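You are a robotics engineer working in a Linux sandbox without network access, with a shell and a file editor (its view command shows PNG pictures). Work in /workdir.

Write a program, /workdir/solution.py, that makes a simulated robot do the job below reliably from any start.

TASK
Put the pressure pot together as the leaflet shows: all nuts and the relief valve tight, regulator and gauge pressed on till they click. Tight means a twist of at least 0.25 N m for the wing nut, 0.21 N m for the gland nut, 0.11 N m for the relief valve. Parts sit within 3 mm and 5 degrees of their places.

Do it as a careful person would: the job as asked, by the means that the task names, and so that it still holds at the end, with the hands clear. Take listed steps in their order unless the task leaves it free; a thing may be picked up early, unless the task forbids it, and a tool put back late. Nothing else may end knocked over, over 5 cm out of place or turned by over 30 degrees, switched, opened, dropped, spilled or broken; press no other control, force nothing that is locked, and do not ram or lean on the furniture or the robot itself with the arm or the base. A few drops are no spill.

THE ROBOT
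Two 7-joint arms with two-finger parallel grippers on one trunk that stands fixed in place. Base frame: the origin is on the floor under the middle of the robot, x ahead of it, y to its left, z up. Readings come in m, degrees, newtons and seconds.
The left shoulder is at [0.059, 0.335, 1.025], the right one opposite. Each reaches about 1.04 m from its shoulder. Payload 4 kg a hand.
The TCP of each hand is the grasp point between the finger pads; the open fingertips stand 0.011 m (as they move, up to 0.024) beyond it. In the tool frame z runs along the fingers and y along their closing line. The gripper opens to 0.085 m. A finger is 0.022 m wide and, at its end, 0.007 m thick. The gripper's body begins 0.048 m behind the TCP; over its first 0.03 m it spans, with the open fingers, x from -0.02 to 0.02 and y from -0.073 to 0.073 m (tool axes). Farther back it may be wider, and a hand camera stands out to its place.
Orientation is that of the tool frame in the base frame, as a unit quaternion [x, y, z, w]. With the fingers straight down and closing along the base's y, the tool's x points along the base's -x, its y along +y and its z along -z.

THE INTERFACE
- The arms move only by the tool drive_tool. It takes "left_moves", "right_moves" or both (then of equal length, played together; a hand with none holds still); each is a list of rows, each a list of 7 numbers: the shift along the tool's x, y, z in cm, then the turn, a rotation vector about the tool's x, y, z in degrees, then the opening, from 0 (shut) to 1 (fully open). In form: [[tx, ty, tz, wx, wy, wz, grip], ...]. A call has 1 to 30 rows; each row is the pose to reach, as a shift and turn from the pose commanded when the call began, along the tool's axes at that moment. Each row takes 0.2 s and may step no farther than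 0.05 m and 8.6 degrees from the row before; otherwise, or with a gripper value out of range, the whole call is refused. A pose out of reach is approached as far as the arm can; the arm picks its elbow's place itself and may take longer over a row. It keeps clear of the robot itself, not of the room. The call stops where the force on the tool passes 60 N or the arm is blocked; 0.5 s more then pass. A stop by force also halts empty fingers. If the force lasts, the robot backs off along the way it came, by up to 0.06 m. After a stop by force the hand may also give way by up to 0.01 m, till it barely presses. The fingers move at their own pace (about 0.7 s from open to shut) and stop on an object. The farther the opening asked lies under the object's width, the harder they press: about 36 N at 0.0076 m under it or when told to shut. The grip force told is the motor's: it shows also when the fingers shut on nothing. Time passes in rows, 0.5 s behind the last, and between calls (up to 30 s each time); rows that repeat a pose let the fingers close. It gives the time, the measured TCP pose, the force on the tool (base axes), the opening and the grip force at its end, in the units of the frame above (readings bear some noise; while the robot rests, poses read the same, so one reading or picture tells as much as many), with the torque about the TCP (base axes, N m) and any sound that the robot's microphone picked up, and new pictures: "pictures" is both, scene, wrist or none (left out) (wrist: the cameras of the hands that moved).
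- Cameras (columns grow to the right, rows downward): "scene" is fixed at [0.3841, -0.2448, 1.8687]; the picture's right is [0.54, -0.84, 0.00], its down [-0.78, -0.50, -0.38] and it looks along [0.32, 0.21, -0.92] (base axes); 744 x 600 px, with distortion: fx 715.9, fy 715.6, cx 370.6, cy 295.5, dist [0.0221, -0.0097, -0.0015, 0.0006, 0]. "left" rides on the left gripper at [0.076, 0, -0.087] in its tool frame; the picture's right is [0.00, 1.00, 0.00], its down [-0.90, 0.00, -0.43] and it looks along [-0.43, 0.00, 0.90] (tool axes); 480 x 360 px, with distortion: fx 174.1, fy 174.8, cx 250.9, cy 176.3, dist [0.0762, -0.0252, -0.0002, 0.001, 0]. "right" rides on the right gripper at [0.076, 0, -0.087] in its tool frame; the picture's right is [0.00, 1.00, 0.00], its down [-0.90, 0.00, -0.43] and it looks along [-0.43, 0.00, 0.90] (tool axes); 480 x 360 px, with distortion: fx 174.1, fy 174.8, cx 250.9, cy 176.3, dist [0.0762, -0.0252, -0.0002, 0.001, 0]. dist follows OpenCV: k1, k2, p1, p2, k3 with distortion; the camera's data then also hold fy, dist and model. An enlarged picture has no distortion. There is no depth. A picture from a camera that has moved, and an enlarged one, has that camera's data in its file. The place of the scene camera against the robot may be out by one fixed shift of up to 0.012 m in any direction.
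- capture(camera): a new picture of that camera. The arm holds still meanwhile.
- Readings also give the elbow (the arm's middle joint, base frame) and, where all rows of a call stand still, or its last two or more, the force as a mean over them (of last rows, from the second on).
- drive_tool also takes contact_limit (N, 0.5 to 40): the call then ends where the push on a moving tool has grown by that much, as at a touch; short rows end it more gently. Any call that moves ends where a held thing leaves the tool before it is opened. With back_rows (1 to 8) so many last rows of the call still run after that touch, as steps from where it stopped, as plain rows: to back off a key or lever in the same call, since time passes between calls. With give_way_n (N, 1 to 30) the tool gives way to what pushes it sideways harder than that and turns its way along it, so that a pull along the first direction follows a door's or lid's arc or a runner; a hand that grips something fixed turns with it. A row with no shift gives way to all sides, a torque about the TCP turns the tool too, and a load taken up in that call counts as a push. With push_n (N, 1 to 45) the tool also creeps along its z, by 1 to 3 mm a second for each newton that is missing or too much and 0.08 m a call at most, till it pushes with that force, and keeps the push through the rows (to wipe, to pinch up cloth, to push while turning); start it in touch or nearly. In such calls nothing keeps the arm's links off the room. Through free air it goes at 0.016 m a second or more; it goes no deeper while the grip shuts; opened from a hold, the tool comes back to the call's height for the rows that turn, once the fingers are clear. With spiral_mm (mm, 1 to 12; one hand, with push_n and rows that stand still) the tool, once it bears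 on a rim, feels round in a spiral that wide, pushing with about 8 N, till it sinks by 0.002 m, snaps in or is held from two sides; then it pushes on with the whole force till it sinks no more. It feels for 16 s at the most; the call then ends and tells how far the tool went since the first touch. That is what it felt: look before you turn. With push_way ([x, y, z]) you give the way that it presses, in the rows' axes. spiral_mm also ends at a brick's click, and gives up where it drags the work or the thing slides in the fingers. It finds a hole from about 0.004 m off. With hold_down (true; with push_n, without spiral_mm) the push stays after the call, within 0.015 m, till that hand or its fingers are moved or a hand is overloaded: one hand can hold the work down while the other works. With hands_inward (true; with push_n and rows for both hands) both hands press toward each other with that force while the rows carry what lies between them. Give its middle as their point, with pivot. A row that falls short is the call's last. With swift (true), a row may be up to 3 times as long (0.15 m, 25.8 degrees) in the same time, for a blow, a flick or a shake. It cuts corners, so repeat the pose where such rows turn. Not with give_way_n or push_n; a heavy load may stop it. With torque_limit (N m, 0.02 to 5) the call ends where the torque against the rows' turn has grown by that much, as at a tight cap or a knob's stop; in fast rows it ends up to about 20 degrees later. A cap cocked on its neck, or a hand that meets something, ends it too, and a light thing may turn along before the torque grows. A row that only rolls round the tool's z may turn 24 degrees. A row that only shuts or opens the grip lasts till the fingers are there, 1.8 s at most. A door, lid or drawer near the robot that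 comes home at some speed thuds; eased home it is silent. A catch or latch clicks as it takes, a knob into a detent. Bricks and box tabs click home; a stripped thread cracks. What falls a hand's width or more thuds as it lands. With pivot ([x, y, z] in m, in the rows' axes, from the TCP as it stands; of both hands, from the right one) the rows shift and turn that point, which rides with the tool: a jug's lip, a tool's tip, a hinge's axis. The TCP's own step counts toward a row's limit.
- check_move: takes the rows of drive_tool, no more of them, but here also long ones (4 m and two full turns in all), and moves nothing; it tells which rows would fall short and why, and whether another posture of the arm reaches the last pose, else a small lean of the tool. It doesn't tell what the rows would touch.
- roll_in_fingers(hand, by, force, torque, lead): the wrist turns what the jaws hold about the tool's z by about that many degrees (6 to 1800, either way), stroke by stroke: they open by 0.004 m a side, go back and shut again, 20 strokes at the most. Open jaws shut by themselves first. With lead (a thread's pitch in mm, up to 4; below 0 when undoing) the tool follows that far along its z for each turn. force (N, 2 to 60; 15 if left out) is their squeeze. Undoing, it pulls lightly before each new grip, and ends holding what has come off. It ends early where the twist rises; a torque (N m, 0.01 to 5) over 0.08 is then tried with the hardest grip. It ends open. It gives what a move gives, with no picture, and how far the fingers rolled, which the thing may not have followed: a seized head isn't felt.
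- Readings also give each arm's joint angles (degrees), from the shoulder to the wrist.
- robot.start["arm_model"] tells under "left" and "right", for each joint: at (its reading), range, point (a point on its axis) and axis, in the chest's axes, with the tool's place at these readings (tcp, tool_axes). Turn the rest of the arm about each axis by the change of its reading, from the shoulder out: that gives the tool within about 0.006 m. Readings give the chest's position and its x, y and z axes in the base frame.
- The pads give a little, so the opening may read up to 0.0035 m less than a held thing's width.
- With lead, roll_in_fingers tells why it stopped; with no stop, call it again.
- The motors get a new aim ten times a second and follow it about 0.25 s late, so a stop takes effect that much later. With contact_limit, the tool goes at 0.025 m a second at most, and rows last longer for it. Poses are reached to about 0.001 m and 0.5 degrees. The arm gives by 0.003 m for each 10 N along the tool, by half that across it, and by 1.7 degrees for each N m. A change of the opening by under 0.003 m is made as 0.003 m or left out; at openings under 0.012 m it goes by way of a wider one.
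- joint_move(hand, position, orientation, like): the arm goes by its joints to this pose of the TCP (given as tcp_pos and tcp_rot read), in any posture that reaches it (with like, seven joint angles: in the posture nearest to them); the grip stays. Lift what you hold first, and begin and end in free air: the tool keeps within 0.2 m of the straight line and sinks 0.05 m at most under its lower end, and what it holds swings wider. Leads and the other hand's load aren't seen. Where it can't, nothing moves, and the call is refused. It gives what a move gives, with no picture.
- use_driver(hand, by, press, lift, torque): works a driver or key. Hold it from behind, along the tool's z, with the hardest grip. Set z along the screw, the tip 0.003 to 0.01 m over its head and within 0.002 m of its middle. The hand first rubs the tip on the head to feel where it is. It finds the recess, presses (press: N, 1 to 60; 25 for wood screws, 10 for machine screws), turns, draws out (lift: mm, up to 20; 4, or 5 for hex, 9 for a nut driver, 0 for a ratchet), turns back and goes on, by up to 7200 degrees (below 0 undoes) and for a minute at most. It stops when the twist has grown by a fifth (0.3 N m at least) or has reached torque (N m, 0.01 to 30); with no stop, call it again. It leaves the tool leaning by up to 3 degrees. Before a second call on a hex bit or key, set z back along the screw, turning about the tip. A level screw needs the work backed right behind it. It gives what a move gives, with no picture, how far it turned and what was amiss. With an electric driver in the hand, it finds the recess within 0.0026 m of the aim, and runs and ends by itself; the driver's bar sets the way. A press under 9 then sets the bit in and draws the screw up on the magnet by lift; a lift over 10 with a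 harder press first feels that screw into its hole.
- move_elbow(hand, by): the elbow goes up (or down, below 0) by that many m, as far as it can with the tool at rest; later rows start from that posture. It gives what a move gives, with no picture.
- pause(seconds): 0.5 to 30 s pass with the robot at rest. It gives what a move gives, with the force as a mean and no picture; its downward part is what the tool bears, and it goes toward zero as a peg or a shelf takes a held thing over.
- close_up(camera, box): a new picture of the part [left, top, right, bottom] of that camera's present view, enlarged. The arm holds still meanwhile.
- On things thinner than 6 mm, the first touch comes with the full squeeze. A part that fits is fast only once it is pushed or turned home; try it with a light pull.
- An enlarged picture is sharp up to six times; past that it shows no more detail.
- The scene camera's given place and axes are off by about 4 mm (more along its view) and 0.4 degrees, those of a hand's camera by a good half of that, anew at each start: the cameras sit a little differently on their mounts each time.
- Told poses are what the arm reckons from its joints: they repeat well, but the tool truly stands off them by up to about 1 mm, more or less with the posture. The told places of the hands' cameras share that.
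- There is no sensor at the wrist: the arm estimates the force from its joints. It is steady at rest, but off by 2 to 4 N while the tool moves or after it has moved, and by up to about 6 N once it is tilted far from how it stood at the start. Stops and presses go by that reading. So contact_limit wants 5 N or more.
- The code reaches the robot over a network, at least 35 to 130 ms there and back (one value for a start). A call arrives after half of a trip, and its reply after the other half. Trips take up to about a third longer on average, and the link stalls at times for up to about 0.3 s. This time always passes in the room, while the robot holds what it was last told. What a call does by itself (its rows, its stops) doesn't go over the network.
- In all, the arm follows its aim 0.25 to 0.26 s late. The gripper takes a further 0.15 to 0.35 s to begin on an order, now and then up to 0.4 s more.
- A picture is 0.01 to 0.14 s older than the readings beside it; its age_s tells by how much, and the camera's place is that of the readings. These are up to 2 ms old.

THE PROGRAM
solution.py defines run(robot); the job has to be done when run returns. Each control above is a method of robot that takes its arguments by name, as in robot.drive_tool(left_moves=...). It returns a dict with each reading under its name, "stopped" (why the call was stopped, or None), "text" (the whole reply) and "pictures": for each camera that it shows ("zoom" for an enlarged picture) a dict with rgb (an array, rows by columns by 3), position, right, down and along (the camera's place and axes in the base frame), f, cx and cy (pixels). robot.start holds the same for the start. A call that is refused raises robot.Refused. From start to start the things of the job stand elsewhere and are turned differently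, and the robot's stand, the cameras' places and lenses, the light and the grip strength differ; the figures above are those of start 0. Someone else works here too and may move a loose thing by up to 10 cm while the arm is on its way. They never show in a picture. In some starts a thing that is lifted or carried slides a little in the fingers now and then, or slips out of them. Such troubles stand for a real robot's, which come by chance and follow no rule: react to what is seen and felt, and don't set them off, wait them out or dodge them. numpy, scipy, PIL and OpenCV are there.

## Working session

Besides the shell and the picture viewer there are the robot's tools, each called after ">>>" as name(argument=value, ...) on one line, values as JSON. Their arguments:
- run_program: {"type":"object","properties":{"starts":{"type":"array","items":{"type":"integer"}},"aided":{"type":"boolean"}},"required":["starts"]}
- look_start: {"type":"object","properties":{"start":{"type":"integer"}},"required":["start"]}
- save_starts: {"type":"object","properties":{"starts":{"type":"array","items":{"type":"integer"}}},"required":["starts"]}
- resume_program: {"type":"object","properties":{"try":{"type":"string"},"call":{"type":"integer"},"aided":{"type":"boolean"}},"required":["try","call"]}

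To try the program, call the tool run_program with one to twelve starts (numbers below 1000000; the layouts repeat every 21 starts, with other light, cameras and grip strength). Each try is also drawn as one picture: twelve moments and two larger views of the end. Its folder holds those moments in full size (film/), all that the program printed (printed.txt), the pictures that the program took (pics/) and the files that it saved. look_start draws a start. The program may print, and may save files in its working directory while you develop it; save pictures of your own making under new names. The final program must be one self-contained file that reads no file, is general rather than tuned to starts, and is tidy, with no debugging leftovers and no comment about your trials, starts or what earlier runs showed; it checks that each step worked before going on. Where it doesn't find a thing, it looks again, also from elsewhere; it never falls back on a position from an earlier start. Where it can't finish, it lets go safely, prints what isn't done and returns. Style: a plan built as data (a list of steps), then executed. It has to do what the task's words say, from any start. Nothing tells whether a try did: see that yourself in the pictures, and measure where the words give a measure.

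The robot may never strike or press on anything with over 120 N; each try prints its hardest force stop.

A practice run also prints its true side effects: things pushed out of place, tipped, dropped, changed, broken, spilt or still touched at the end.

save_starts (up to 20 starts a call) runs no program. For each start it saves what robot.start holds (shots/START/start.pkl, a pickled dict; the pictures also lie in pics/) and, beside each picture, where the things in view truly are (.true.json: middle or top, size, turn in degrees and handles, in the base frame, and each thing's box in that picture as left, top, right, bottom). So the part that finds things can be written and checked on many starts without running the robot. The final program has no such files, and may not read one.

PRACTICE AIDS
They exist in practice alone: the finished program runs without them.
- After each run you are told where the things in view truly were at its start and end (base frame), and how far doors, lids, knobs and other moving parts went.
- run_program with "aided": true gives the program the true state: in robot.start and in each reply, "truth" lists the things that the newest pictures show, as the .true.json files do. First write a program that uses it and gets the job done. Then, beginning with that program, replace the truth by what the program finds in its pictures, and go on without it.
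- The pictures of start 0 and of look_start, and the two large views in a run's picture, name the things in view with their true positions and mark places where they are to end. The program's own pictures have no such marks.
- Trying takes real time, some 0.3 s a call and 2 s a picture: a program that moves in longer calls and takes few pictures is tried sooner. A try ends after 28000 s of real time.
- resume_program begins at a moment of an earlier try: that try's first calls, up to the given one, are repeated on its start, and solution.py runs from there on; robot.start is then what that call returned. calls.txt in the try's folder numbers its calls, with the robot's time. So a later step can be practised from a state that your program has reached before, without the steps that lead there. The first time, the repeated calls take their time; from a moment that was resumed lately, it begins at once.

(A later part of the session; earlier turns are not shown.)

```bash
cd /workdir; sed -n 300,560p src/70_job.py; cat src/80_run.py; cat dev/full.py dev/b1.py dev/lg.sh dev/fits.py; ls dev
```

```text
            raise Lost(self.pot)
        hand.set_fingers(0)
        hand.shift(by, pace=0.005)
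        hand.set_fingers(0.038)

    # ------------------------------------------------------------ taking and bringing

    def approach(self, step, part, failed):
        """Brings a hand over a part and looks at it. Gives the hand, its grasp on the part and the picture."""
        grip = GRIPS[step.kind]
        for _ in range(3):
            room, side, grasp = self.bench.best_grasp(step, part, failed)
            if room < 1.5 * MM and flat(part.pose.p - self.pot.pose.p) < 0.125:
                self.draw_pot(part)
                room, side, grasp = self.bench.best_grasp(step, part, failed)
            if room < -1.5 * MM:
                break
            hand, before, shows = self.hands[side], part.pose, self.bench.viewer(part)
            self.take_turn(hand)
            hand.opening = (grip.width + 2 * grip.room) * MM
            tool = part.pose @ grasp
            high = tool.at_height(self.bench.safe_height(tool, tool))
            rolls = [high.turned(turn(high.R[:, 2], roll)) for roll in (0, 45, -45, 90, -90, 135, -135, 180)]
            vantage = max(rolls, key=lambda tool: min(shows(tool), 0.9) * (spin_left(side, tool) > 0))
            self.travel(hand, vantage)
            view = self.sight(hand, part, 0.015)
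            if flat(part.pose.p - before.p) < 0.008 and abs(wrap(part.pose.yaw - before.yaw)) < 10:
                if vantage is not rolls[0]:
                    hand.move(high)
                return hand, grasp, view
        raise Lost(part)

    def pick(self, step, part, failed):
        hand, grasp, view = self.approach(step, part, failed)
        grip, shows, views = GRIPS[step.kind], self.bench.viewer(part), [view]
        failed.append(hand.aim.R)
        hand.move((part.pose @ grasp).shifted(UP * max(0.02, part.shape.height - grip.tips * MM + 0.008)))
        if shows(hand.pose) > 0.7:
            views.append(self.sight(hand, part, 0.005, 15))
        self.settle(part, views)
        tool = part.pose @ grasp
        hand.touch(tool)
        if hand.pose.p[2] > tool.p[2] + 2 * MM:
            raise Trouble(f"the fingers met something beside the {part.kind}")
        hand.set_fingers(0)
        if not max(grip.width - 4.5, 0.5) * MM < hand.gap < (grip.width + 2.5) * MM:
            hand.set_fingers((grip.width + 2 * grip.room) * MM)
            raise Trouble(f"the fingers didn't close on the {part.kind}")
        inside = hand.pose.inverse() @ part.pose
        inside.p[1] = grasp.inverse().p[1]
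        hand.load, part.pose = Load(part, inside, hand.gap, part.pose), None
        if shows(hand.pose) > 0.7:
            self.check_load(hand)
        hand.shift(UP * 0.015, pace=0.01)
        return hand

    @staticmethod
    def settle(part, views):
        """Fixes a standing part's height from all pictures, and its place from the nearest one."""
        pose = fit(views, part.shape, part.pose, (0.02, 0.02, 0.004, 0, 0, 0.1)).pose
        level = part.levels[np.argmin(np.abs(part.levels - pose.p[2]))]
        if abs(level - pose.p[2]) < 3 * MM:
            pose = pose.at_height(level)
        part.pose = fit(views[-1:], part.shape, pose, (0.02, 0.02, 0.0002, 0, 0, 0.1)).pose

    def line_up(self, hand, step):
        """Carries the load to just over its place. Gives its seat in the base frame."""
        load = hand.load
        rise = UP * (step.mouth - step.at[2]) * MM
        seat = self.bench.best_seat(step, hand.side, load)[1]
        tool = (self.pot.pose @ seat).shifted(rise + UP * 0.025) @ load.pose.inverse()
        aside = unit(tool.R[:, 0] * [1, 1, 0]) * -(0.06 if step.kind == "lid" else 0.025)
        self.take_turn(hand)
        self.travel(hand, tool.shifted(aside), pace=0.03)
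        self.check_load(hand)
        return self.sight_seat(hand, step) @ seat

    def sight_seat(self, hand, step):
        """The pot's pose, as measured round the place of a step."""
        pot, shape = self.pot.pose, self.pot.shape
        spot = pot(np.array([*step.at[:2], min(step.mouth - 8, 130)]) * MM)
        view = self.look(hand, outline(shape, pot, 0.005) if hand.load.part.big else spot + BALL * 0.042, self.pot)
        seen = fit([view], shape, pot, (0.003, 0.003, 0.0002, 0, 0, 0.01), reach=4 * MM)
        if seen.quality < CLEAR:
            raise Lost(self.pot)
        if hand.load.part.big:
            return pot if flat(seen.pose.p - pot.p) < 1 * MM else seen.pose
        self.pot.pose = seen.pose
        return fit([view], shape.near(step.at, 14), seen.pose, (0.001, 0.001, 0.0002, 0, 0, 0), reach=1.2 * MM).pose

    def lower(self, hand, goal, rise, short, beyond):
        """Lowers the load from `rise` over its goal to `short` over it, or by `beyond` more if it
        doesn't touch. Where it meets a rim, it tries a little aside. Gives the goal that worked."""
        load = hand.load
        for tries, offset in enumerate(np.array([(0, 0, 0), (0, 0, 0), (1, 0, 0), (-1, 0, 0), (0, 1, 0), (0, -1, 0)])):
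            aim = goal.shifted(offset * 0.9 * MM)
            if tries:
                hand.shift(UP * 0.008, pace=0.01)
                self.check_load(hand)
            for height in (0.012, 0.002):
                if not hand.move(aim.shifted(UP * (rise + height)) @ load.pose.inverse(), pace=0.02):
                    raise Trouble("the hand was stopped on its way")
            hand.touch(aim.shifted(UP * (short - beyond)) @ load.pose.inverse())
            if (hand.pose @ load.pose).p[2] - goal.p[2] < short + 1.7 * MM:
                return aim
        raise Trouble(f"the {load.part.kind} doesn't go on")

    def feed(self, hand, step, beyond=3 * MM):
        return self.lower(hand, self.line_up(hand, step), (step.mouth - step.at[2]) * MM, step.short * MM, beyond)

    def let_go(self, hand, step, goal):
        part, hand.load = hand.load.part, None
        hand.set_fingers((step.thread.swing if step.thread else GRIPS[step.kind].width + 7) * MM)
        part.seat = self.pot.pose.inverse() @ goal

    def inspect(self, hand, step, part):
        """Makes sure that a part is on its place. Gives how far it stands above its seat."""
        goal = self.bench.place_of(part)
        hand.move(hand.aim.at_height(max(hand.aim.p[2] + 0.04, goal.p[2] + part.shape.height + (0.09 if part.big else 0.035))))
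        view = self.look(hand, outline(part.shape, goal, 0.015), part)
        if step.thread or step.keyed and not part.big:
            self.travel(hand, Pose(self.pot.pose.p + UP * 0.22 - hand.aim.R[:, 0] * 0.02, hand.aim.R))
            self.sight(hand, self.pot, 0.025, 30)
            goal = self.pot.pose @ Pose(np.array(step.at) * MM, part.seat.R)
        if step.thread:
            goal = Pose.upright(goal.p, find_yaw(view, part.shape, goal.p))
        play = 0.001 if part.big else 0.0002
        seen = max((fit([view], part.shape, goal.shifted(UP * rise * MM), (play, play, 0.003, 0.02, 0.02, 0.1))
                    for rise in (0, 2.5, 5, 8)), key=lambda seen: seen.quality)
        if seen.quality < CLEAR or flat(seen.pose.p - goal.p) > 2.2 * MM or seen.pose.tilt > 4:
            part.pose, part.seat = seen.pose, None
            raise Lost(part)
        part.seat = self.pot.pose.inverse() @ Pose.upright(goal.p, seen.pose.yaw)
        return seen.pose.p[2] - goal.p[2]

    # ------------------------------------------------------------ the ways to fit a part

    def lay_on(self, hand, step, beyond):
        part = hand.load.part
        self.let_go(hand, step, self.feed(hand, step, beyond))
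        height = self.inspect(hand, step, part)
        if height > 2.2 * MM:
            part.pose, part.seat = self.bench.place_of(part).shifted(UP * height), None
            raise Trouble(f"the {part.kind} doesn't lie flat")

    def drop_in(self, hand, step):
        self.lay_on(hand, step, 0)

    def set_down(self, hand, step):
        self.lay_on(hand, step, 3 * MM)

    @staticmethod
    def is_tight(hand, thread, stopped):
        """Tries a part that may have come to its seat."""
        if not thread.winged:
            return stopped and not any(hand.twist(8, pace=2, torque_limit=TWIST) for _ in range(2))
        for _ in range(11 if stopped else 1):
            if hand.gap > hand.load.gap + 0.5 * MM:
                hand.twist(2)
                return True
            hand.load.gap = min(hand.load.gap, hand.gap)
            if stopped:
                hand.twist(4)
        return False

    def tighten(self, hand, thread, first, height):
        """Turns the load down by `height` and on till it is tight, in strokes from the heading `first`."""
        pitch = thread.pitch * MM
        left = 360 * (height / pitch + (2 if thread.winged else 1.1))
        done = (first - hand.aim.yaw + 20) % 360 - 20
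        while left > 1:
            if done > thread.stroke - 3:
                hand.set_fingers(thread.swing * MM)
                hand.twist(-thread.stroke)
                hand.set_fingers(0)
                done -= thread.stroke
                if abs(hand.gap - hand.load.gap) > 3 * MM:
                    return False
                if self.is_tight(hand, thread, False):
                    return True
            before = hand.aim.yaw
            stopped = not hand.twist(min(thread.stroke - done, left), pitch, torque_limit=TWIST)
            if self.is_tight(hand, thread, stopped):
                return True
            gone = (before - hand.aim.yaw + 20) % 360 - 20
            done, left = done + gone, left - max(gone, 5)
        return not thread.winged

    def screw_on(self, hand, step):
        load, goal = hand.load, self.feed(hand, step)
        first, height = hand.aim.yaw, step.short * MM
        for attempt in range(3):
            tight = self.tighten(hand, step.thread, first, height)
            grasp = hand.aim
            self.let_go(hand, step, Pose(goal.p, (grasp @ load.pose).R))
            height = self.inspect(hand, step, load.part)
            if tight and height < 2 * MM:
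                return
            if attempt < 2:
                goal = self.bench.place_of(load.part)
                self.travel(hand, grasp.shifted(UP * 0.03))
                hand.touch(grasp)
                hand.set_fingers(0)
                hand.load = load
        raise Trouble(f"the {step.kind} doesn't come tight")

    def push(self, hand, give):
        """Pushes straight down, harder and harder, till a click or till the tool has sunk by `give`."""
        start = hand.aim
        for depth in np.arange(0.008, 0.045, 0.006):
            going = hand.drive([start.shifted(-UP * depth)], held=True, contact_limit=40)
            clicked, sunk = hand.heard_click, start.p[2] - hand.pose.p[2]
            if clicked or not going or sunk > give:
                break
        hand.drive([start.shifted(-UP * sunk)], held=True)
        return clicked

    def press_on(self, hand, step):
        part, goal = hand.load.part, self.feed(hand, step)
        clicked = self.push(hand, 0.006)
        self.let_go(hand, step, goal)
        for _ in range(3):
            if self.inspect(hand, step, part) < 2 * MM and clicked:
                return
            gap = 2 * part.shape.solids[np.argmax(part.shape.solids[:, 4]), 2] - 0.008
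            top = self.bench.place_of(part).p + UP * (part.shape.height + tip_length(gap))
            hand.opening, tool = gap, Pose(top, tool_axes(swing_and_twist(hand.aim.R)[1]))
            self.travel(hand, tool.shifted(UP * 0.015))
            hand.touch(tool.shifted(-UP * 0.002))
            clicked = self.push(hand, 0.006) or clicked
        raise Trouble(f"the {step.kind} doesn't click")

    def do(self, step):
        part = min((part for part in self.bench.parts if part.kind == step.kind and not part.seat),
                   key=lambda part: flat(part.pose.p - self.pot.pose.p))
        failed = []

        def attempt():
            if part.seat:
                raise Trouble(f"the {step.kind} is on its place, but not fast")
            hand = next((hand for hand in self.hands.values() if hand.load), None) or self.pick(step, part, failed)
            getattr(self, step.way)(hand, step)
        self.persist(attempt)
        if step.kind == "lid":
            self.pot.kind = "closed pot"
            self.calibrate_all()


def run(robot):
    job, undone = Job(robot), list(PLAN)
    try:
        job.prepare()
        while undone:
            job.do(undone[0])
            undone.pop(0)
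    except Trouble as trouble:
        print(f"giving up: {trouble}")
    job.clear_hands()
    print("not done: " + ", ".join(step.kind for step in undone) if undone else "the pressure pot is put together")

def run(robot):
    robot=Spy(robot); job=Job(robot); first=0
    try:
        if 'STATE' in globals(): first=load_state(job)['next']
        else: job.prepare(); save_state(job,0,next=0)
        for i,step in list(enumerate(PLAN))[first:globals().get('LAST',99)]:
            if i in globals().get('SKIP',()): continue
            job.do(step); save_state(job,i+1,next=i+1)
        log('ALL DONE')
    except Exception:
        log('FAILED',traceback.format_exc()); builtins.print('FAILED')
    job.clear_hands()
"""dev build: src + dbg + x1 + extras; optional state from RUN:KEY"""
import sys,glob,base64,py_compile
parts=[open(f).read() for f in sorted(glob.glob('/workdir/src/*.py'))+['/workdir/dev/dbg.py','/workdir/dev/x1.py']]
for a in sys.argv[1:]:
    if ':' in a:
        run,key=a.split(':'); f=glob.glob('/workdir/runs/%03d_*/state_%s.pkl'%(int(run),key))[0]
        parts.append('STATE=%r\n'%open(f,'rb').read())
    else: parts.append(open(a).read())
open('/workdir/solution.py','w').write('\n'.join(parts)); py_compile.compile('/workdir/solution.py',doraise=True)
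#!/bin/bash
# dev/lg.sh RUN[_startN] [grep pattern] [width]
r=${1%%_*}; s=""; [[ $1 == *_* ]] && s=_start${1##*_}
for f in /workdir/runs/$(printf %03d $((10#$r)))${s:-_*}/log.txt; do [ -z "$s" ] && echo "-- $(basename $(dirname $f))"; sed -e 's/  */ /g' $f | grep -E "${2:-.}" | cut -c1-${3:-200}; done
import sys,glob,cv2,numpy as np,os
run=sys.argv[1]
run=sorted(glob.glob('/workdir/runs/*'))[int(run)] if run.startswith('-') else glob.glob('/workdir/runs/%03d_*'%int(run))[0]
f=[]
for part in sys.argv[2].split(','):
    a,b=(part.split('-')*2)[:2]
    for i in range(int(a),int(b)+1): f+=sorted(glob.glob(run+'/fit%03d_*.jpg'%i))
cols=int(sys.argv[3]) if len(sys.argv)>3 else 3; W=int(sys.argv[4]) if len(sys.argv)>4 else 480
ims=[cv2.resize(cv2.imread(x),(W,W*3//4),interpolation=cv2.INTER_AREA) for x in f]
while len(ims)%cols: ims.append(np.zeros_like(ims[0]))
cv2.imwrite('/tmp/a.png',np.vstack([np.hstack(ims[i:i+cols]) for i in range(0,len(ims),cols)])); print(run,len(f))
b0.sh
b1.py
base.py
base0.py
build.sh
dbg.py
ed.py
fits.py
full.py
lg.sh
lib.py
mk.sh
sheet.py
sv.py
t_a.py
t_cal.py
v0.py
x1.py
```

```bash
cd /workdir; cat dev/dbg.py dev/x1.py dev/lib.py dev/ed.py dev/t_a.py; ls runs/027_start102 | head -30
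```

```text
# ---- development logging
import pickle, time, builtins, traceback
np.set_printoptions(suppress=True, precision=4, linewidth=220)
LOG = open('log.txt', 'w')
def log(*a): builtins.print(*a, file=LOG, flush=True)
def print(*a): log('!!', *a); builtins.print(*a)
def ps(p): return '(%.1f %.1f %.1f) yaw %.1f tilt %.1f' % (*(p.p*1000), p.yaw, p.tilt)
SPY = [None]
class Spy:
    def __init__(s, robot):
        s.r = robot; s.start = robot.start; s.Refused = robot.Refused; s.n = 0; s.truth = {}; s.note(robot.start); SPY[0] = s; s.fresh = {}
        if 'left' not in (robot.start.get('pictures') or {}) or 'right' not in robot.start['pictures']:
            s.start = dict(s.pause(seconds=0.5)); s.start['pictures'] = {c: s.capture(camera=c)['pictures'][c] for c in ('left', 'right', 'scene')}
    def note(s, r):
        seen = {}
        for t in r.get('truth', []) or []: seen.setdefault(t['name'], []).append(t)
        if r.get('pictures'): s.fresh = seen
        s.truth.update(seen)
    def __getattr__(s, name):
        def f(**k):
            r = getattr(s.r, name)(**k); s.n += 1; s.note(r); s.last = list(r['pictures'].values())[0] if r.get('pictures') else None
            h = k.get('hand') or ('left' if 'left_moves' in k else 'right' if 'right_moves' in k else None)
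            if h:
                R = Rotation.from_quat(r[h+'_tcp_rot']).as_matrix(); sw, yw = swing_and_twist(R)
                opts = ' '.join('%s=%.3g' % (a[:3], b) for a, b in k.items() if not a.endswith('_moves') and a != 'hand' and b)
                extra = ' | '.join(l for l in r['text'].split('\n') if not l.startswith(('t:', 'left_', 'right_', 'chest', 'right joints allow', 'left joints allow')))
                extra = re.sub(r'stopped in row (\d+) \(\w+ hand\): the (force|torque) (on the tool changed|grew).*?(\||$)', r'STOP-\2 row \1 ', extra)
                log('  #%d t%.0f %s %s %s' % (s.n, r['t'], h[0], name if name != 'drive_tool' else 'n%d' % len(k[h+'_moves']), opts), '(%.1f %.1f %.1f)' % tuple(np.array(r[h+'_tcp_pos'])*1000), 'yaw%.1f ln%.1f' % (yw, np.degrees(np.linalg.norm(sw))),
                    'F %.0f %.0f %.0f' % tuple(r[h+'_contact_force']), 'Mz %.2f' % r[h+'_moment'][2], 'gap%.1f/%.0f' % (r[h+'_finger_gap']*1000, r[h+'_grasp_force']), 'q%.0f,%.0f' % tuple(np.array(r[h+'_joint angles'])[[3,6]]), extra)
            return r
        return f
TN={'pot':'pressure pot','closed pot':'pressure pot','liner':'pot liner','gasket':'lid gasket','lid':'pot lid','tube':'pick-up tube','washer':'clamp washer','wing nut':'wing nut','gland nut':'gland nut','valve':'relief valve','regulator':'air regulator','gauge':'air gauge'}
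def tpose(name, t):
    p=np.array(t['centre']); p[2]=t['foot_top_z'][0]; yaw=t['yaw']+90
    if name=='regulator': p-=toward(yaw+90)*0.0065
    return Pose.upright(p,yaw)
def versus(name, pose):
    ts = SPY[0].fresh.get(TN.get(name), [])
    if not ts: return ''
    t = min(ts, key=lambda t: flat(np.array(t['centre']) - pose.p)); q = tpose(name, t)
    return 'TRUE%+.1f%+.1f%+.1f y%+.0f t%.0f' % (*((q.p - pose.p) * 1000), wrap(q.yaw - pose.yaw, SHAPES[name].period) * (SHAPES[name].marks is not None), t['tilt'])
_fit = fit; NFIT = [0]; QUIET = [0]
def fit(views, shape, pose, *a, **k):
    r = _fit(views, shape, pose, *a, **k)
    if QUIET[0]: return r
    name = [n for n, s in SHAPES.items() if s is shape]; name = name[0] if name else '?'
    import sys; who = sys._getframe(1).f_code.co_name
    if who == '<genexpr>': TRIES.append((views, shape, pose, r)); return r
    NFIT[0] += 1; show(views, shape, pose, r, who, name); return r
TRIES = []
def flush(who):
    if TRIES:
        views, shape, pose, r = max(TRIES, key=lambda t: t[3].quality); pose = TRIES[0][2]
        log('  tries', ' '.join('%.2f' % t[3].quality for t in TRIES)); NFIT[0] += 1; TRIES.clear()
        show(views, shape, pose, r, who, [n for n, s in SHAPES.items() if s is shape][0])
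def show(views, shape, pose, r, who, name):
    log('  fit%d %s %s' % (NFIT[0], who, name), ps(r.pose), 'q%.2f' % r.quality, 'd%+.1f%+.1f%+.1f' % tuple((r.pose.p - pose.p) * 1000), versus(name, r.pose))
    for i, view in enumerate(views[-1:]):
        im = np.ascontiguousarray(view.rgb[..., ::-1]); e = seen_edges(view, shape, r.pose)
        for u in view.project(r.pose(e[:, :3])): cv2.circle(im, tuple(int(round(c * 16)) for c in np.clip(u, -999, 9999)), 8, (255, 0, 255), -1, cv2.LINE_AA, 4)
        cv2.putText(im, '%d %s %s q%.2f' % (NFIT[0], who, name, r.quality), (4, 16), 0, 0.5, (0, 255, 255), 1)
        cv2.imwrite('fit%03d_%d.jpg' % (NFIT[0], i), im, [cv2.IMWRITE_JPEG_QUALITY, 88])
_scan = scan
def scan(*a, **k):
    r = _scan(*a, **k)
    if not QUIET[0]: log('  scan %.2f' % r[0][0])
    return r
_cand = Crew.candidates
def candidates(*a):
    QUIET[0] = 1
    try: return _cand(*a)
    finally: QUIET[0] = 0
Crew.candidates = candidates
_assign = Crew.assign
def assign(self, found, parts):
    r = _assign(self, found, parts); SPY[0].fresh = SPY[0].truth
    for kind in {p.kind: 0 for p in parts}:
        mine = [p.pose for p in parts if p.kind == kind and p not in r]
        c = sorted([f for f in found if f[1] == kind], key=lambda f: -f[0])
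        log('  assign', kind, *['%.2f %s' % ([f[0] for f in c if f[2] is p][0], versus(kind, p) or ps(p)) for p in mine], '| next', ['%.2f (%.0f %.0f)' % (f[0], *(f[2].p[:2]*1000)) for f in c if all(flat(f[2].p - p.p) > 0.012 for p in mine)][:1])
    return r
Crew.assign = assign
def traced(cls, name):
    f = getattr(cls, name)
    def g(self, *a, **k):
        if name != 'check_load': log('>', name, *[getattr(x, 'kind', None) or getattr(x, 'side', '') for x in a])
        try: return f(self, *a, **k)
        finally: flush(name)
    setattr(cls, name, g)
for n in 'check_load search calibrate draw_pot pick line_up inspect recover screw_on press_on put_back'.split():
    if hasattr(Job, n): traced(Job, n)

def tp(p): return None if p is None else (p.p.tolist(),p.R.tolist())
def fp(t): return None if t is None else Pose(*t)
def save_state(job,key,**extra):
    b=job.bench
    st=dict(pot=(b.pot.kind,tp(b.pot.pose)),parts=[(p.kind,tp(p.pose),tp(p.seat)) for p in b.parts],stands=b.stands.tolist(),
            hands=[((h.mount.tolist(),tp(h.camera)),h.opening,tp(h.aim),h.landings,h.load and (b.parts.index(h.load.part),tp(h.load.pose),h.load.gap,tp(h.load.origin),h.load.quality)) for h in job.hands.values()],extra=extra)
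    pickle.dump(st,open('state_%s.pkl'%key,'wb'),2); log('=== state',key,'after call',SPY[0].n)
def load_state(job):
    st=pickle.loads(STATE); b=job.bench; b.pot.kind=st['pot'][0]; b.pot.pose=fp(st['pot'][1]); b.parts=[Part(k,fp(a),fp(c)) for k,a,c in st['parts']]; b.stands=np.array(st['stands'])
    for h,(m,o,a,l,ld) in zip(job.hands.values(),st['hands']): h.mount,h.camera,h.opening,h.aim,h.landings,h.load=*((np.array(m[0]),fp(m[1])) if len(m)==2 else (np.array(m),CAMERA)),o,fp(a),l,ld and Load(b.parts[ld[0]],fp(ld[1]),ld[2],fp(ld[3]),ld[4])
    return st['extra']
def tlog(*names):
    for n in names: log('   TRUE',n,[(t['centre'],t['yaw'],t['tilt'],t['foot_top_z']) for t in SPY[0].truth.get(TN[n],[])])
import glob,json,pickle,sys,time
from scipy.optimize import least_squares
for _f in sorted(glob.glob('/workdir/src/*.py')): exec(compile(open(_f).read(),_f,'exec'))
np.set_printoptions(suppress=True, precision=4, linewidth=200)
def loadpic(path):
    p=json.load(open(path+'.json')); p['rgb']=cv2.imread(path+'.png')[...,::-1].copy(); return p
def overlay(view,shape,pose,text='',k=1,im=None,marks=True):
    if im is None: im=cv2.resize(np.ascontiguousarray(view.rgb[...,::-1]),None,fx=k,fy=k,interpolation=cv2.INTER_CUBIC)
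    e=seen_edges(view,shape,pose)
    for u in view.project(pose(e[:,:3])): cv2.circle(im,tuple(int(round(((c+0.5)*k-0.5)*16)) for c in u),12,(255,0,255),-1,cv2.LINE_AA,4)
    cv2.putText(im,text,(4,16),0,0.5,(0,255,255),1)
    return im
def sheet(ims,cols,W=480,path='/tmp/a.png'):
    ims=[cv2.resize(i,(W,W*3//4),interpolation=cv2.INTER_AREA) for i in ims]
    while len(ims)%cols: ims.append(np.zeros_like(ims[0]))
    cv2.imwrite(path,np.vstack([np.hstack(ims[i:i+cols]) for i in range(0,len(ims),cols)]))
def ps(p): return '(%.1f %.1f %.1f) yaw %.1f tilt %.1f'%(*(p.p*1000),p.yaw,p.tilt)
def ring_stats(view,shape,pose,reach=1.5*MM,marks=False):
    e=seen_edges(view,shape,pose)
    miss,sl,clear,pix=edge_misses(view,e,pose,reach,pose.R)
    P=pose(e[:,:3]); uv=view.project(P); _,n,_,_=steps_across(view,e,pose,2)
    per=np.sum((view.project(pose(e[:,:3]+1e-4*e[:,6:9]))-uv)*n,1)/0.1
    key=np.round(np.column_stack([e[:,2]/MM,np.hypot(e[:,0],e[:,1])/MM,e[:,11]]),1); out=[]
    for k in np.unique(key,axis=0):
        m=np.all(key==k,1)
        if m.sum()>5:
            d=(miss/per)[m]; out.append('z%.1f r%.1f s%d n%d: %+.2f±%.2f c%.2f'%(*k,m.sum(),np.median(d),1.48*np.median(abs(d-np.median(d))),clear[m].mean()))
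    return ' | '.join(out)
def unwrap(view,pose,z,r0,r1,k=12,W=900,marks=(),at=(0,0)):
    a=np.linspace(0,2*np.pi,W,endpoint=False); r=np.arange(r1,r0,-1/k)
    P=np.stack([r[:,None]*np.cos(a)+at[0],r[:,None]*np.sin(a)+at[1],np.full((len(r),W),z)],-1)*MM
    uv=view.project(pose(P)).astype(np.float32); im=cv2.remap(np.ascontiguousarray(view.rgb[...,::-1]),uv[...,0],uv[...,1],cv2.INTER_CUBIC)
    for m in marks: im[int((r1-m)*k),::6]=(255,0,255)
    im[-2:]=0
    return im
def dview(d,mount=np.zeros(6)):
    back=Pose(*d['tool']).inverse(); boxes=hand_boxes(d['gap'])[:10]+np.array([-1,1])[:,None]*1.2*MM
    return View(d['pic'],Pose(*d['tool'])@CAMERA,mount,lambda p,e: behind_boxes(boxes,back(p),back(e)))
def bundle(views,make,x0,sig,solids,iters=(3,2,1,0.6,0.4),verbose=True):
    """make(x)->(mount,pose,edges). numeric bundle"""
    x=np.array(x0,float); sig=np.array(sig,float)
    for reach in iters:
        mount,pose,E=make(x); found=[]
        for v in views:
            v.remount(mount); eye=pose.inverse()(v.eye)
            fac=np.sum(unit(eye-E[:,:3])*E[:,6:9],1); keep=(E[:,11]==ALL)|(E[:,11]*fac>0)
            P=pose(E[:,:3]); keep&=~behind(solids,E[:,:3],eye,-0.7*MM)&v.shows(P)
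            if v.hidden: keep&=~v.hidden(P,v.eye)
            if keep.sum()<3: continue
            miss,sl,clear,pix=edge_misses(v,E[keep],pose,reach*MM,np.eye(3)); uv,n,_,_=steps_across(v,E[keep],pose,2)
            found.append((v,keep,uv+n*miss[:,None],n,clear,pix))
        def res(x):
            mount,pose,E=make(x); out=[]
            for v,keep,uv,n,clear,pix in found:
                v.remount(mount); out.append(np.sum((v.project(pose(E[keep,:3]))-uv)*n,1)*pix/MM*np.sqrt(clear))
            return out
        r=least_squares(lambda y:np.r_[np.concatenate(res(y))/max(0.15,0.2*reach)*0.4,(y-x0)/sig],x,x_scale=sig,loss='soft_l1',f_scale=0.5,max_nfev=8); x=r.x
    if verbose: print('per view rms',np.round([1.48*np.median(abs(o)) for o in res(x)],2))
    return x
TN={'pot':'pressure pot','liner':'pot liner','gasket':'lid gasket','lid':'pot lid','tube':'pick-up tube','washer':'clamp washer','wing nut':'wing nut','gland nut':'gland nut','valve':'relief valve','regulator':'air regulator','gauge':'air gauge','board':'nut board','block':'fittings block'}
def layout(n):
    out={}
    for m in (n%21,n%21+21):
        for f in glob.glob('/workdir/shots/%d/pics/*.true.json'%m):
            d=json.load(open(f)); d=d if isinstance(d,list) else d['things']
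            for t in d:
                k=[a for a,b in TN.items() if b==t['name']]
                if not k: continue
                p=np.array(t['centre']); p[2]=t['foot_top_z'][0]; yaw=t['yaw']+90
                if k[0]=='regulator': p-=toward(yaw+90)*0.0065
                L=out.setdefault(k[0],[])
                if all(flat(q.p-p)>0.01 for q in L): L.append(Pose.upright(p,yaw))
    return out
M5=dict(right=np.array([-1.6549,0.6687,-3.9106,1.1883,-2.985,-0.9628])*MM,left=np.array([-0.1096,0.9956,1.404,0.6074,-0.6968,-0.3212])*MM)
def refine(V,rings,solids,pose,zsig=0.7,rsig=0.7,show=True):
    """rings: list of (z,r,cue,sign,side[,at]); refine z,r with per-view shifts"""
    nR=len(rings); nV=len(V); x=np.zeros(2*nR+2+2*nV); x0=x.copy(); sig=np.r_[np.tile([zsig,rsig],nR),5,5,np.full(2*nV,0.25)]
    ns=[int(np.clip(6*r[1],36,160)) for r in rings]
    def edges(x): return np.vstack([ring(r[0]+x[2*i],r[1]+x[2*i+1],*r[2:],n=ns[i]) for i,r in enumerate(rings)])
    idx=np.repeat(np.arange(nR),ns)
    def vp(x,j): return pose.shifted(np.r_[x[2*nR:2*nR+2]+x[2*nR+2+2*j:2*nR+4+2*j],0]*MM)
    for reach in (1.0,0.7,0.5,0.3,0.25):
        E=edges(x); found=[]
        for j,v in enumerate(V):
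            p=vp(x,j); eye=p.inverse()(v.eye); fac=np.sum(unit(eye-E[:,:3])*E[:,6:9],1); keep=(E[:,11]==ALL)|(E[:,11]*fac>0)
            P=p(E[:,:3]); keep&=~behind(solids,E[:,:3],eye,-1.0*MM)&v.shows(P)
            if v.hidden: keep&=~v.hidden(P,v.eye)
            if keep.sum()<3: continue
            miss,sl,clear,pix=edge_misses(v,E[keep],p,reach*MM,np.eye(3)); uv,n,_,_=steps_across(v,E[keep],p,2)
            found.append((j,keep,uv+n*miss[:,None],n,clear,pix))
        def res(x):
            E=edges(x); return np.concatenate([np.sum((V[j].project(vp(x,j)(E[keep,:3]))-uv)*n,1)*pix/MM*np.sqrt(clear) for j,keep,uv,n,clear,pix in found])
        x=least_squares(lambda y:np.r_[res(y)/max(0.1,0.3*reach)*0.5,(y-x0)/sig],x,loss='soft_l1',f_scale=0.5,max_nfev=6).x
    r=res(x); ii=np.concatenate([idx[f[1]] for f in found]); cl=np.concatenate([f[4] for f in found])
    for i,g in enumerate(rings):
        m=ii==i
        if m.any(): print('   ',g,'-> z%.2f r%.2f  mad %.2f clear %.2f n%d'%(g[0]+x[2*i],g[1]+x[2*i+1],1.48*np.median(abs(r[m])),cl[m].mean(),m.sum()))
    print('    pos',(pose.p*1000)[:2]+x[2*nR:2*nR+2],'shifts',np.round(x[2*nR+2:],2))
def topview(v,pose,z,half,k=8):
    g=np.arange(-half,half,1/k); X,Y=np.meshgrid(g,-g)
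    uv=v.project(pose(np.stack([X,Y,0*X+z],-1)*MM)).astype(np.float32); im=cv2.remap(np.ascontiguousarray(v.rgb[...,::-1]),uv[...,0],uv[...,1],cv2.INTER_CUBIC)
    for m in np.arange(-(half//5)*5,half,5): im[int((m+half)*k),::5]=(255,0,255) if m else (0,255,255); im[::5,int((m+half)*k)]=(255,0,255) if m else (0,255,255)
    return im
def sub(path, old, new, count=1):
    s=open(path).read()
    assert s.count(old)>=1, (path, old[:60])
    open(path,'w').write(s.replace(old,new,count))
def span(path, first, after, new):
    s=open(path).read(); a=s.index(first); b=s.index(after,a) if after else len(s)
    open(path,'w').write(s[:a]+new+s[b:])
S='src/20_shapes.py'; V='src/30_vision.py'; H='src/40_hand.py'; P='src/50_plan.py'; B='src/60_bench.py'; J='src/70_job.py'

def run(robot):
    robot=Spy(robot); job=Job(robot)
    try:
        first=load_state(job)['next']
        for i,step in list(enumerate(PLAN))[first:]:
            job.do(step); save_state(job,i+1,next=i+1)
        for hand in job.hands.values(): job.park(hand)
        log('ALL DONE')
    except Exception:
        log('FAILED',traceback.format_exc()); builtins.print('FAILED')
calls.txt
film
film.png
fit001_0.jpg
fit002_0.jpg
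fit003_0.jpg
fit004_0.jpg
fit005_0.jpg
fit006_0.jpg
fit007_0.jpg
fit008_0.jpg
fit009_0.jpg
fit010_0.jpg
fit011_0.jpg
fit012_0.jpg
fit013_0.jpg
fit014_0.jpg
fit015_0.jpg
fit016_0.jpg
fit017_0.jpg
fit018_0.jpg
fit019_0.jpg
fit020_0.jpg
fit021_0.jpg
fit022_0.jpg
fit023_0.jpg
fit024_0.jpg
fit025_0.jpg
fit026_0.jpg
fit027_0.jpg
```

```bash
cd /workdir; dev/lg.sh 27_105 | tail -20; echo; dev/lg.sh 27_102 . 170 | grep -n -i -E "gasket" | head -30
```

```text
 #20 t50 r n6 (629.4 -360.6 1059.2) yaw180.0 ln25.5 F -0 -0 -1 Mz 0.07 gap85.3/0 q86,-4 
 assign liner | next ['0.28 (707 65)']
 #23 t55 l n8 (468.9 159.8 1059.0) yaw179.9 ln25.7 F 1 -0 1 Mz 0.02 gap85.3/0 q106,-41 
 #26 t59 r n8 (468.5 -159.3 1059.2) yaw179.9 ln25.7 F -1 -1 -1 Mz 0.15 gap85.3/0 q105,-44 
 assign liner | next ['0.29 (675 19)']
FAILED Traceback (most recent call last):
 File "solution.py", line 1593, in run
 else: job.prepare(); save_state(job,0,next=0)
 ~~~~~~~~~~~^^
 File "solution.py", line 1113, in prepare
 self.search([self.pot] + self.bench.parts)
 ~~~~~~~~~~~^^^^^^^^^^^^^^^^^^^^^^^^^^^^^^^
 File "solution.py", line 1565, in g
 try: return f(self, *a, **k)
 ~^^^^^^^^^^^^^^^
 File "solution.py", line 1057, in search
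 raise Trouble("can't find the " + ", ".join(part.kind for part in missing))
<run_path>.Trouble: can't find the liner
 #29 t64 r n10 (359.8 -430.5 1029.5) yaw-179.9 ln0.3 F -0 -0 -3 Mz 0.25 gap85.3/0 q107,19 
 #30 t66 l n10 (359.1 430.1 1029.5) yaw179.9 ln0.3 F 1 -2 0 Mz -0.01 gap85.3/0 q108,20 

9: assign gasket 0.91 TRUE-0.7+0.1-4.9 y+0 t0 | next []
85:> pick gasket gasket 
89: fit16 sight gasket (826.5 -378.6 753.0) yaw -0.0 tilt 0.0 q0.92 d+1.3-2.0-4.0 TRUE+0.5-0.4-1.0 y+0 t0
92: fit17 sight gasket (826.7 -378.4 752.7) yaw -0.0 tilt 0.0 q0.84 d+0.2+0.1-0.2 TRUE+0.3-0.6-0.7 y+0 t0
93: fit18 settle gasket (826.6 -378.5 752.8) yaw -0.0 tilt 0.0 q0.87 d-0.1-0.0+0.1 TRUE+0.4-0.5-0.8 y+0 t0
94: fit19 settle gasket (826.8 -378.5 752.4) yaw -0.0 tilt 0.0 q0.80 d+0.3+0.0+0.4 TRUE+0.2-0.5-0.4 y+0 t0
98:!! trouble: the fingers didn't close on the gasket
100:> pick gasket gasket 
104: fit20 sight gasket (827.5 -379.9 752.7) yaw -0.0 tilt 0.0 q0.90 d-0.6-0.1+0.3 TRUE-0.5+0.9-0.7 y+0 t0
107: fit21 sight gasket (827.4 -379.7 752.7) yaw -0.0 tilt 0.0 q0.84 d-0.0+0.1+0.0 TRUE-0.4+0.7-0.7 y+0 t0
108: fit22 settle gasket (827.4 -379.8 752.7) yaw -0.0 tilt 0.0 q0.87 d+0.0-0.1+0.0 TRUE-0.4+0.8-0.7 y+0 t0
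109: fit23 settle gasket (827.6 -379.7 752.2) yaw -0.0 tilt 0.0 q0.77 d+0.1+0.2+0.2 TRUE-0.6+0.7-0.2 y+0 t0
113:!! trouble: the fingers didn't close on the gasket
115:> pick gasket gasket 
119: fit24 sight gasket (811.7 -368.4 759.2) yaw -0.0 tilt 0.0 q0.55 d-3.2+1.1+7.0 TRUE+0.3-0.6-23.2 y+0 t8
122: fit25 sight gasket (811.2 -367.9 760.3) yaw -0.0 tilt 0.0 q0.49 d-0.5-0.7+1.1 TRUE+0.8-1.1-24.3 y+0 t8
125: fit26 sight gasket (811.1 -367.8 760.1) yaw -0.0 tilt 0.0 q0.46 d-0.1+0.1-0.1 TRUE+0.9-1.2-24.1 y+0 t8
126: fit27 settle gasket (811.2 -367.9 760.1) yaw -0.0 tilt 0.0 q0.48 d+0.0-0.1+0.0 TRUE+0.8-1.1-24.1 y+0 t8
127: fit28 settle gasket (811.2 -367.8 760.1) yaw -0.0 tilt 0.0 q0.46 d-0.0+0.1+0.0 TRUE+0.8-1.2-24.1 y+0 t8
131:!! trouble: the fingers didn't close on the gasket
133:> pick gasket gasket 
137: fit29 sight gasket (809.3 -370.0 762.5) yaw -0.0 tilt 0.0 q0.40 d-1.9+0.4+2.3 TRUE+2.7+1.0-26.5 y+0 t8
138:!! trouble: the gasket isn't where it was
142: assign gasket 0.83 TRUE+0.3-0.2-21.3 y+0 t8 | next []
143:> pick gasket gasket 
146: fit30 sight gasket (809.8 -370.2 761.7) yaw -0.0 tilt 0.0 q0.40 d-1.9-0.1+4.4 TRUE+2.2+1.2-25.7 y+0 t8
147:!! trouble: the gasket isn't where it was
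151: assign gasket 0.83 TRUE+0.7-0.4-21.4 y+0 t8 | next []
152:> pick gasket gasket 
155: fit31 sight gasket (809.9 -369.7 761.4) yaw -0.0 tilt 0.0 q0.40 d-2.7+0.2+4.0 TRUE+2.1+0.7-25.4 y+0 t8
```

```bash
cd /workdir; dev/lg.sh 27_102 . 170 | sed -n 85,118p; for s in 103 107 108; do echo == $s; dev/lg.sh 27_$s . 170 | grep -B4 -m2 "didn't close" ; done
```

```text
> pick gasket gasket 
 #87 t157 r n14 (758.6 -361.3 910.6) yaw-105.0 ln0.3 F -0 0 1 Mz 0.06 gap25.0/0 q17,75 
 #88 t158 r n2 (759.4 -361.4 834.5) yaw-105.1 ln0.3 F -2 -1 1 Mz 0.10 gap25.0/0 q30,73 
 scan 0.87
 fit16 sight gasket (826.5 -378.6 753.0) yaw -0.0 tilt 0.0 q0.92 d+1.3-2.0-4.0 TRUE+0.5-0.4-1.0 y+0 t0
 #91 t160 r n1 (758.7 -360.3 801.5) yaw-105.1 ln0.4 F -3 -2 2 Mz -0.04 gap25.0/0 q34,73 
 scan 0.99
 fit17 sight gasket (826.7 -378.4 752.7) yaw -0.0 tilt 0.0 q0.84 d+0.2+0.1-0.2 TRUE+0.3-0.6-0.7 y+0 t0
 fit18 settle gasket (826.6 -378.5 752.8) yaw -0.0 tilt 0.0 q0.87 d-0.1-0.0+0.1 TRUE+0.4-0.5-0.8 y+0 t0
 fit19 settle gasket (826.8 -378.5 752.4) yaw -0.0 tilt 0.0 q0.80 d+0.3+0.0+0.4 TRUE+0.2-0.5-0.4 y+0 t0
 #94 t163 r n1 con=7 (758.0 -360.3 778.0) yaw-105.1 ln0.3 F -1 -1 1 Mz 0.08 gap25.0/0 q35,73 
 #95 t164 r n1 (758.2 -360.2 778.5) yaw-105.1 ln0.3 F -1 -1 2 Mz 0.06 gap0.0/29 q35,73 
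 #96 t166 r n1 (758.2 -360.2 778.5) yaw-105.1 ln0.3 F -1 -1 1 Mz 0.08 gap25.0/0 q35,73 
!! trouble: the fingers didn't close on the gasket
> recover 
> pick gasket gasket 
 #97 t168 r n2 (757.9 -360.4 833.2) yaw-105.1 ln0.2 F -1 -2 -0 Mz 0.01 gap25.0/0 q31,73 
 #98 t172 r n17 (788.4 -438.8 833.1) yaw149.7 ln10.1 F -2 -2 0 Mz 0.05 gap25.0/0 q38,-24 
 scan 0.98
 fit20 sight gasket (827.5 -379.9 752.7) yaw -0.0 tilt 0.0 q0.90 d-0.6-0.1+0.3 TRUE-0.5+0.9-0.7 y+0 t0
 #101 t174 r n1 (790.4 -439.9 802.0) yaw149.9 ln10.2 F -0 -2 1 Mz 0.01 gap25.0/0 q40,-24 
 scan 0.99
 fit21 sight gasket (827.4 -379.7 752.7) yaw -0.0 tilt 0.0 q0.84 d-0.0+0.1+0.0 TRUE-0.4+0.7-0.7 y+0 t0
 fit22 settle gasket (827.4 -379.8 752.7) yaw -0.0 tilt 0.0 q0.87 d+0.0-0.1+0.0 TRUE-0.4+0.8-0.7 y+0 t0
 fit23 settle gasket (827.6 -379.7 752.2) yaw -0.0 tilt 0.0 q0.77 d+0.1+0.2+0.2 TRUE-0.6+0.7-0.2 y+0 t0
 #104 t177 r n1 con=7 (788.6 -439.7 779.1) yaw149.8 ln10.0 F -2 -2 -1 Mz -0.01 gap25.0/0 q41,-24 
 #105 t178 r n1 (788.6 -439.7 779.4) yaw150.2 ln10.0 F -2 -2 0 Mz -0.03 gap0.0/29 q41,-24 
 #106 t180 r n1 (788.5 -439.6 779.3) yaw150.2 ln10.0 F -2 -3 0 Mz -0.03 gap25.0/0 q41,-24 
!! trouble: the fingers didn't close on the gasket
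> recover 
> pick gasket gasket 
 #107 t182 r n2 (789.2 -439.6 832.6) yaw150.2 ln10.0 F -2 -2 -0 Mz 0.07 gap25.0/0 q38,-23 
 #108 t185 r n11 (788.9 -320.0 833.3) yaw-149.6 ln10.2 F -1 -2 -0 Mz 0.04 gap25.0/0 q40,29 
 scan 0.86
== 103
 fit19 settle gasket (805.3 -386.6 752.3) yaw -0.0 tilt 0.0 q0.78 d+0.2-0.1+0.3 TRUE+0.7+0.6-0.3 y+0 t0
 #95 t166 r n1 con=7 (743.8 -351.3 777.8) yaw-119.8 ln0.2 F -1 -0 0 Mz -0.06 gap24.8/0 q42,50 
 #96 t168 r n1 (743.8 -351.2 777.9) yaw-119.8 ln0.2 F -1 0 1 Mz -0.06 gap0.0/26 q42,50 
 #97 t169 r n1 (743.8 -351.2 777.9) yaw-119.8 ln0.2 F -1 0 0 Mz -0.04 gap24.8/0 q42,50 
!! trouble: the fingers didn't close on the gasket
--
 fit28 settle gasket (810.8 -378.6 752.0) yaw 0.0 tilt 0.0 q0.82 d-0.1+0.1-0.0 TRUE+1.2+0.6-1.0 y+0 t0
 #120 t199 r n1 con=7 (789.4 -446.4 779.8) yaw164.9 ln9.9 F -2 0 -0 Mz 0.14 gap24.3/0 q41,-14 
 #121 t202 r n1 (789.9 -446.5 780.7) yaw164.9 ln9.9 F -2 1 5 Mz -0.01 gap0.0/23 q41,-14 
 #122 t203 r n1 (789.3 -446.0 780.2) yaw164.9 ln9.9 F -0 2 2 Mz -0.11 gap24.8/0 q41,-14 
!! trouble: the fingers didn't close on the gasket
== 107
 fit24 settle gasket (818.8 -386.9 752.1) yaw -0.0 tilt 0.0 q0.84 d-0.0+0.1+0.1 TRUE+0.2-1.1-0.1 y-0 t0
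 #109 t181 r n1 con=7 (757.1 -351.6 776.9) yaw-119.7 ln0.3 F 0 1 2 Mz 0.27 gap24.1/0 q35,58 
 #110 t182 r n1 (757.2 -351.4 778.5) yaw-119.7 ln0.3 F 0 1 1 Mz 0.31 gap0.0/24 q35,58 
 #111 t183 r n1 (757.1 -351.0 777.2) yaw-119.7 ln0.3 F 1 1 0 Mz 0.33 gap24.9/0 q35,58 
!! trouble: the fingers didn't close on the gasket
--
 fit28 settle gasket (821.0 -388.0 752.1) yaw 0.0 tilt 0.0 q0.83 d+0.0-0.1+0.1 TRUE-0.0-1.0-0.1 y-0 t0
 #119 t193 r n1 con=7 (799.5 -319.9 778.5) yaw-165.1 ln9.8 F -0 1 2 Mz 0.36 gap24.9/0 q40,13 
 #120 t195 r n1 (799.5 -320.2 780.5) yaw-164.5 ln9.9 F 1 1 1 Mz 0.23 gap0.0/22 q40,14 
 #121 t196 r n1 (799.3 -320.1 779.3) yaw-164.5 ln9.9 F 1 -1 0 Mz 0.05 gap24.9/0 q40,14 
!! trouble: the fingers didn't close on the gasket
== 108
 fit19 settle gasket (772.5 -396.3 752.1) yaw -0.0 tilt 0.0 q0.79 d+0.2+0.0+0.1 TRUE+0.5+0.3-0.1 y+0 t0
 #94 t169 r n1 con=7 (737.2 -335.2 778.1) yaw-150.1 ln0.3 F 1 0 3 Mz -0.01 gap24.9/0 q45,27 
 #95 t171 r n1 (737.2 -335.2 778.7) yaw-150.1 ln0.3 F -1 -2 4 Mz -0.05 gap0.0/33 q45,27 stopped in row 1 (right hand): the held thing left the tool; the commanded pose is
 #96 t172 r n1 (737.1 -335.1 778.5) yaw-150.1 ln0.2 F 2 -1 2 Mz -0.12 gap24.9/0 q45,27 
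!! trouble: the fingers didn't close on the gasket
--
 fit24 settle gasket (768.9 -388.7 751.9) yaw 0.0 tilt 0.0 q0.80 d-0.1+0.1-0.1 TRUE+1.1+0.7+0.1 y+0 t0
 #107 t187 r n1 con=7 (733.0 -450.0 777.3) yaw150.0 ln0.1 F 1 -1 2 Mz 0.11 gap24.9/0 q42,-19 
 #108 t188 r n1 (733.2 -450.4 778.7) yaw150.0 ln0.0 F 0 -1 3 Mz 0.03 gap0.0/31 q42,-19 
 #109 t189 r n1 (733.2 -450.0 778.5) yaw150.0 ln0.0 F 3 3 4 Mz 0.04 gap24.9/0 q42,-19 
!! trouble: the fingers didn't close on the gasket
```

```bash
cd /workdir; for r in runs/0[012]*; do [ -f $r/log.txt ] && grep -q "pick gasket" $r/log.txt && { echo "== $r"; sed -e 's/  */ /g' $r/log.txt | grep -A14 -m1 "pick gasket" | grep -A2 "con=" | cut -c1-150; }; done 2>/dev/null | head -70
```

```text
== runs/021_start8
 #73 t143 r n1 con=8 (736.2 -361.5 775.8) yaw-135.0 ln0.2 F 2 -0 -2 Mz 0.01 gap24.8/0 q44,32 
 #74 t144 r n1 (736.4 -361.6 776.4) yaw-135.0 ln0.1 F 2 -0 -1 Mz -0.02 gap10.1/34 q44,32 
 fit33 check_load gasket (787.3 -413.4 752.3) yaw -0.0 tilt 0.2 q0.78 d-0.0-1.4+0.0 TRUE-1.3+1.4-0.3 y+0 t0
== runs/027_start102
 #94 t163 r n1 con=7 (758.0 -360.3 778.0) yaw-105.1 ln0.3 F -1 -1 1 Mz 0.08 gap25.0/0 q35,73 
 #95 t164 r n1 (758.2 -360.2 778.5) yaw-105.1 ln0.3 F -1 -1 2 Mz 0.06 gap0.0/29 q35,73 
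 #96 t166 r n1 (758.2 -360.2 778.5) yaw-105.1 ln0.3 F -1 -1 1 Mz 0.08 gap25.0/0 q35,73 
== runs/027_start103
 #95 t166 r n1 con=7 (743.8 -351.3 777.8) yaw-119.8 ln0.2 F -1 -0 0 Mz -0.06 gap24.8/0 q42,50 
 #96 t168 r n1 (743.8 -351.2 777.9) yaw-119.8 ln0.2 F -1 0 1 Mz -0.06 gap0.0/26 q42,50 
 #97 t169 r n1 (743.8 -351.2 777.9) yaw-119.8 ln0.2 F -1 0 0 Mz -0.04 gap24.8/0 q42,50 
== runs/027_start104
 #96 t165 r n1 con=7 (748.6 -395.3 777.6) yaw-104.7 ln0.2 F -0 -0 -0 Mz -0.01 gap24.8/0 q38,71 
 #97 t166 r n1 (748.6 -395.3 777.5) yaw-104.7 ln0.5 F -1 -0 -1 Mz -0.01 gap8.8/33 q37,71 
 tries 0.81 0.81 0.81
== runs/027_start107
 #93 t161 r n1 con=7 (742.0 -407.4 777.3) yaw104.8 ln0.2 F 1 -0 0 Mz 0.24 gap24.9/0 q41,-63 
 #94 t162 r n1 (742.1 -407.4 777.2) yaw104.8 ln0.3 F 1 0 1 Mz 0.14 gap9.3/32 q42,-63 
 tries 0.84 0.84 0.84
== runs/027_start108
 #94 t169 r n1 con=7 (737.2 -335.2 778.1) yaw-150.1 ln0.3 F 1 0 3 Mz -0.01 gap24.9/0 q45,27 
 #95 t171 r n1 (737.2 -335.2 778.7) yaw-150.1 ln0.3 F -1 -2 4 Mz -0.05 gap0.0/33 q45,27 stopped in row 1 (right hand): the held thing left the tool; t
 #96 t172 r n1 (737.1 -335.1 778.5) yaw-150.1 ln0.2 F 2 -1 2 Mz -0.12 gap24.9/0 q45,27 
== runs/027_start109
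 #107 t179 r n1 con=7 (731.4 -441.3 777.3) yaw120.1 ln0.3 F 2 2 -1 Mz 0.19 gap24.8/0 q44,-55 
 #108 t180 r n1 (731.1 -441.4 777.9) yaw120.1 ln0.2 F 2 0 1 Mz 0.15 gap10.0/45 q43,-55 
 tries 0.83 0.83 0.84
== runs/027_start110
 #94 t165 r n1 con=7 (744.4 -325.9 778.1) yaw-149.9 ln0.2 F -1 -2 2 Mz -0.06 gap24.8/0 q42,24 
 #95 t166 r n1 (744.6 -326.1 779.7) yaw-150.0 ln0.3 F -0 -2 3 Mz -0.05 gap0.0/20 q42,24 
 #96 t168 r n1 (744.3 -326.1 778.3) yaw-150.0 ln0.3 F -1 -2 0 Mz -0.14 gap24.8/0 q42,24 
== runs/027_start111
 #93 t167 r n1 con=7 (732.9 -450.7 777.8) yaw150.1 ln0.0 F -1 1 1 Mz 0.07 gap24.9/0 q42,-18 
 #94 t168 r n1 (733.3 -451.2 777.5) yaw150.1 ln0.1 F -2 1 0 Mz 0.10 gap10.5/32 q42,-18 
 tries 0.77 0.77 0.77
```

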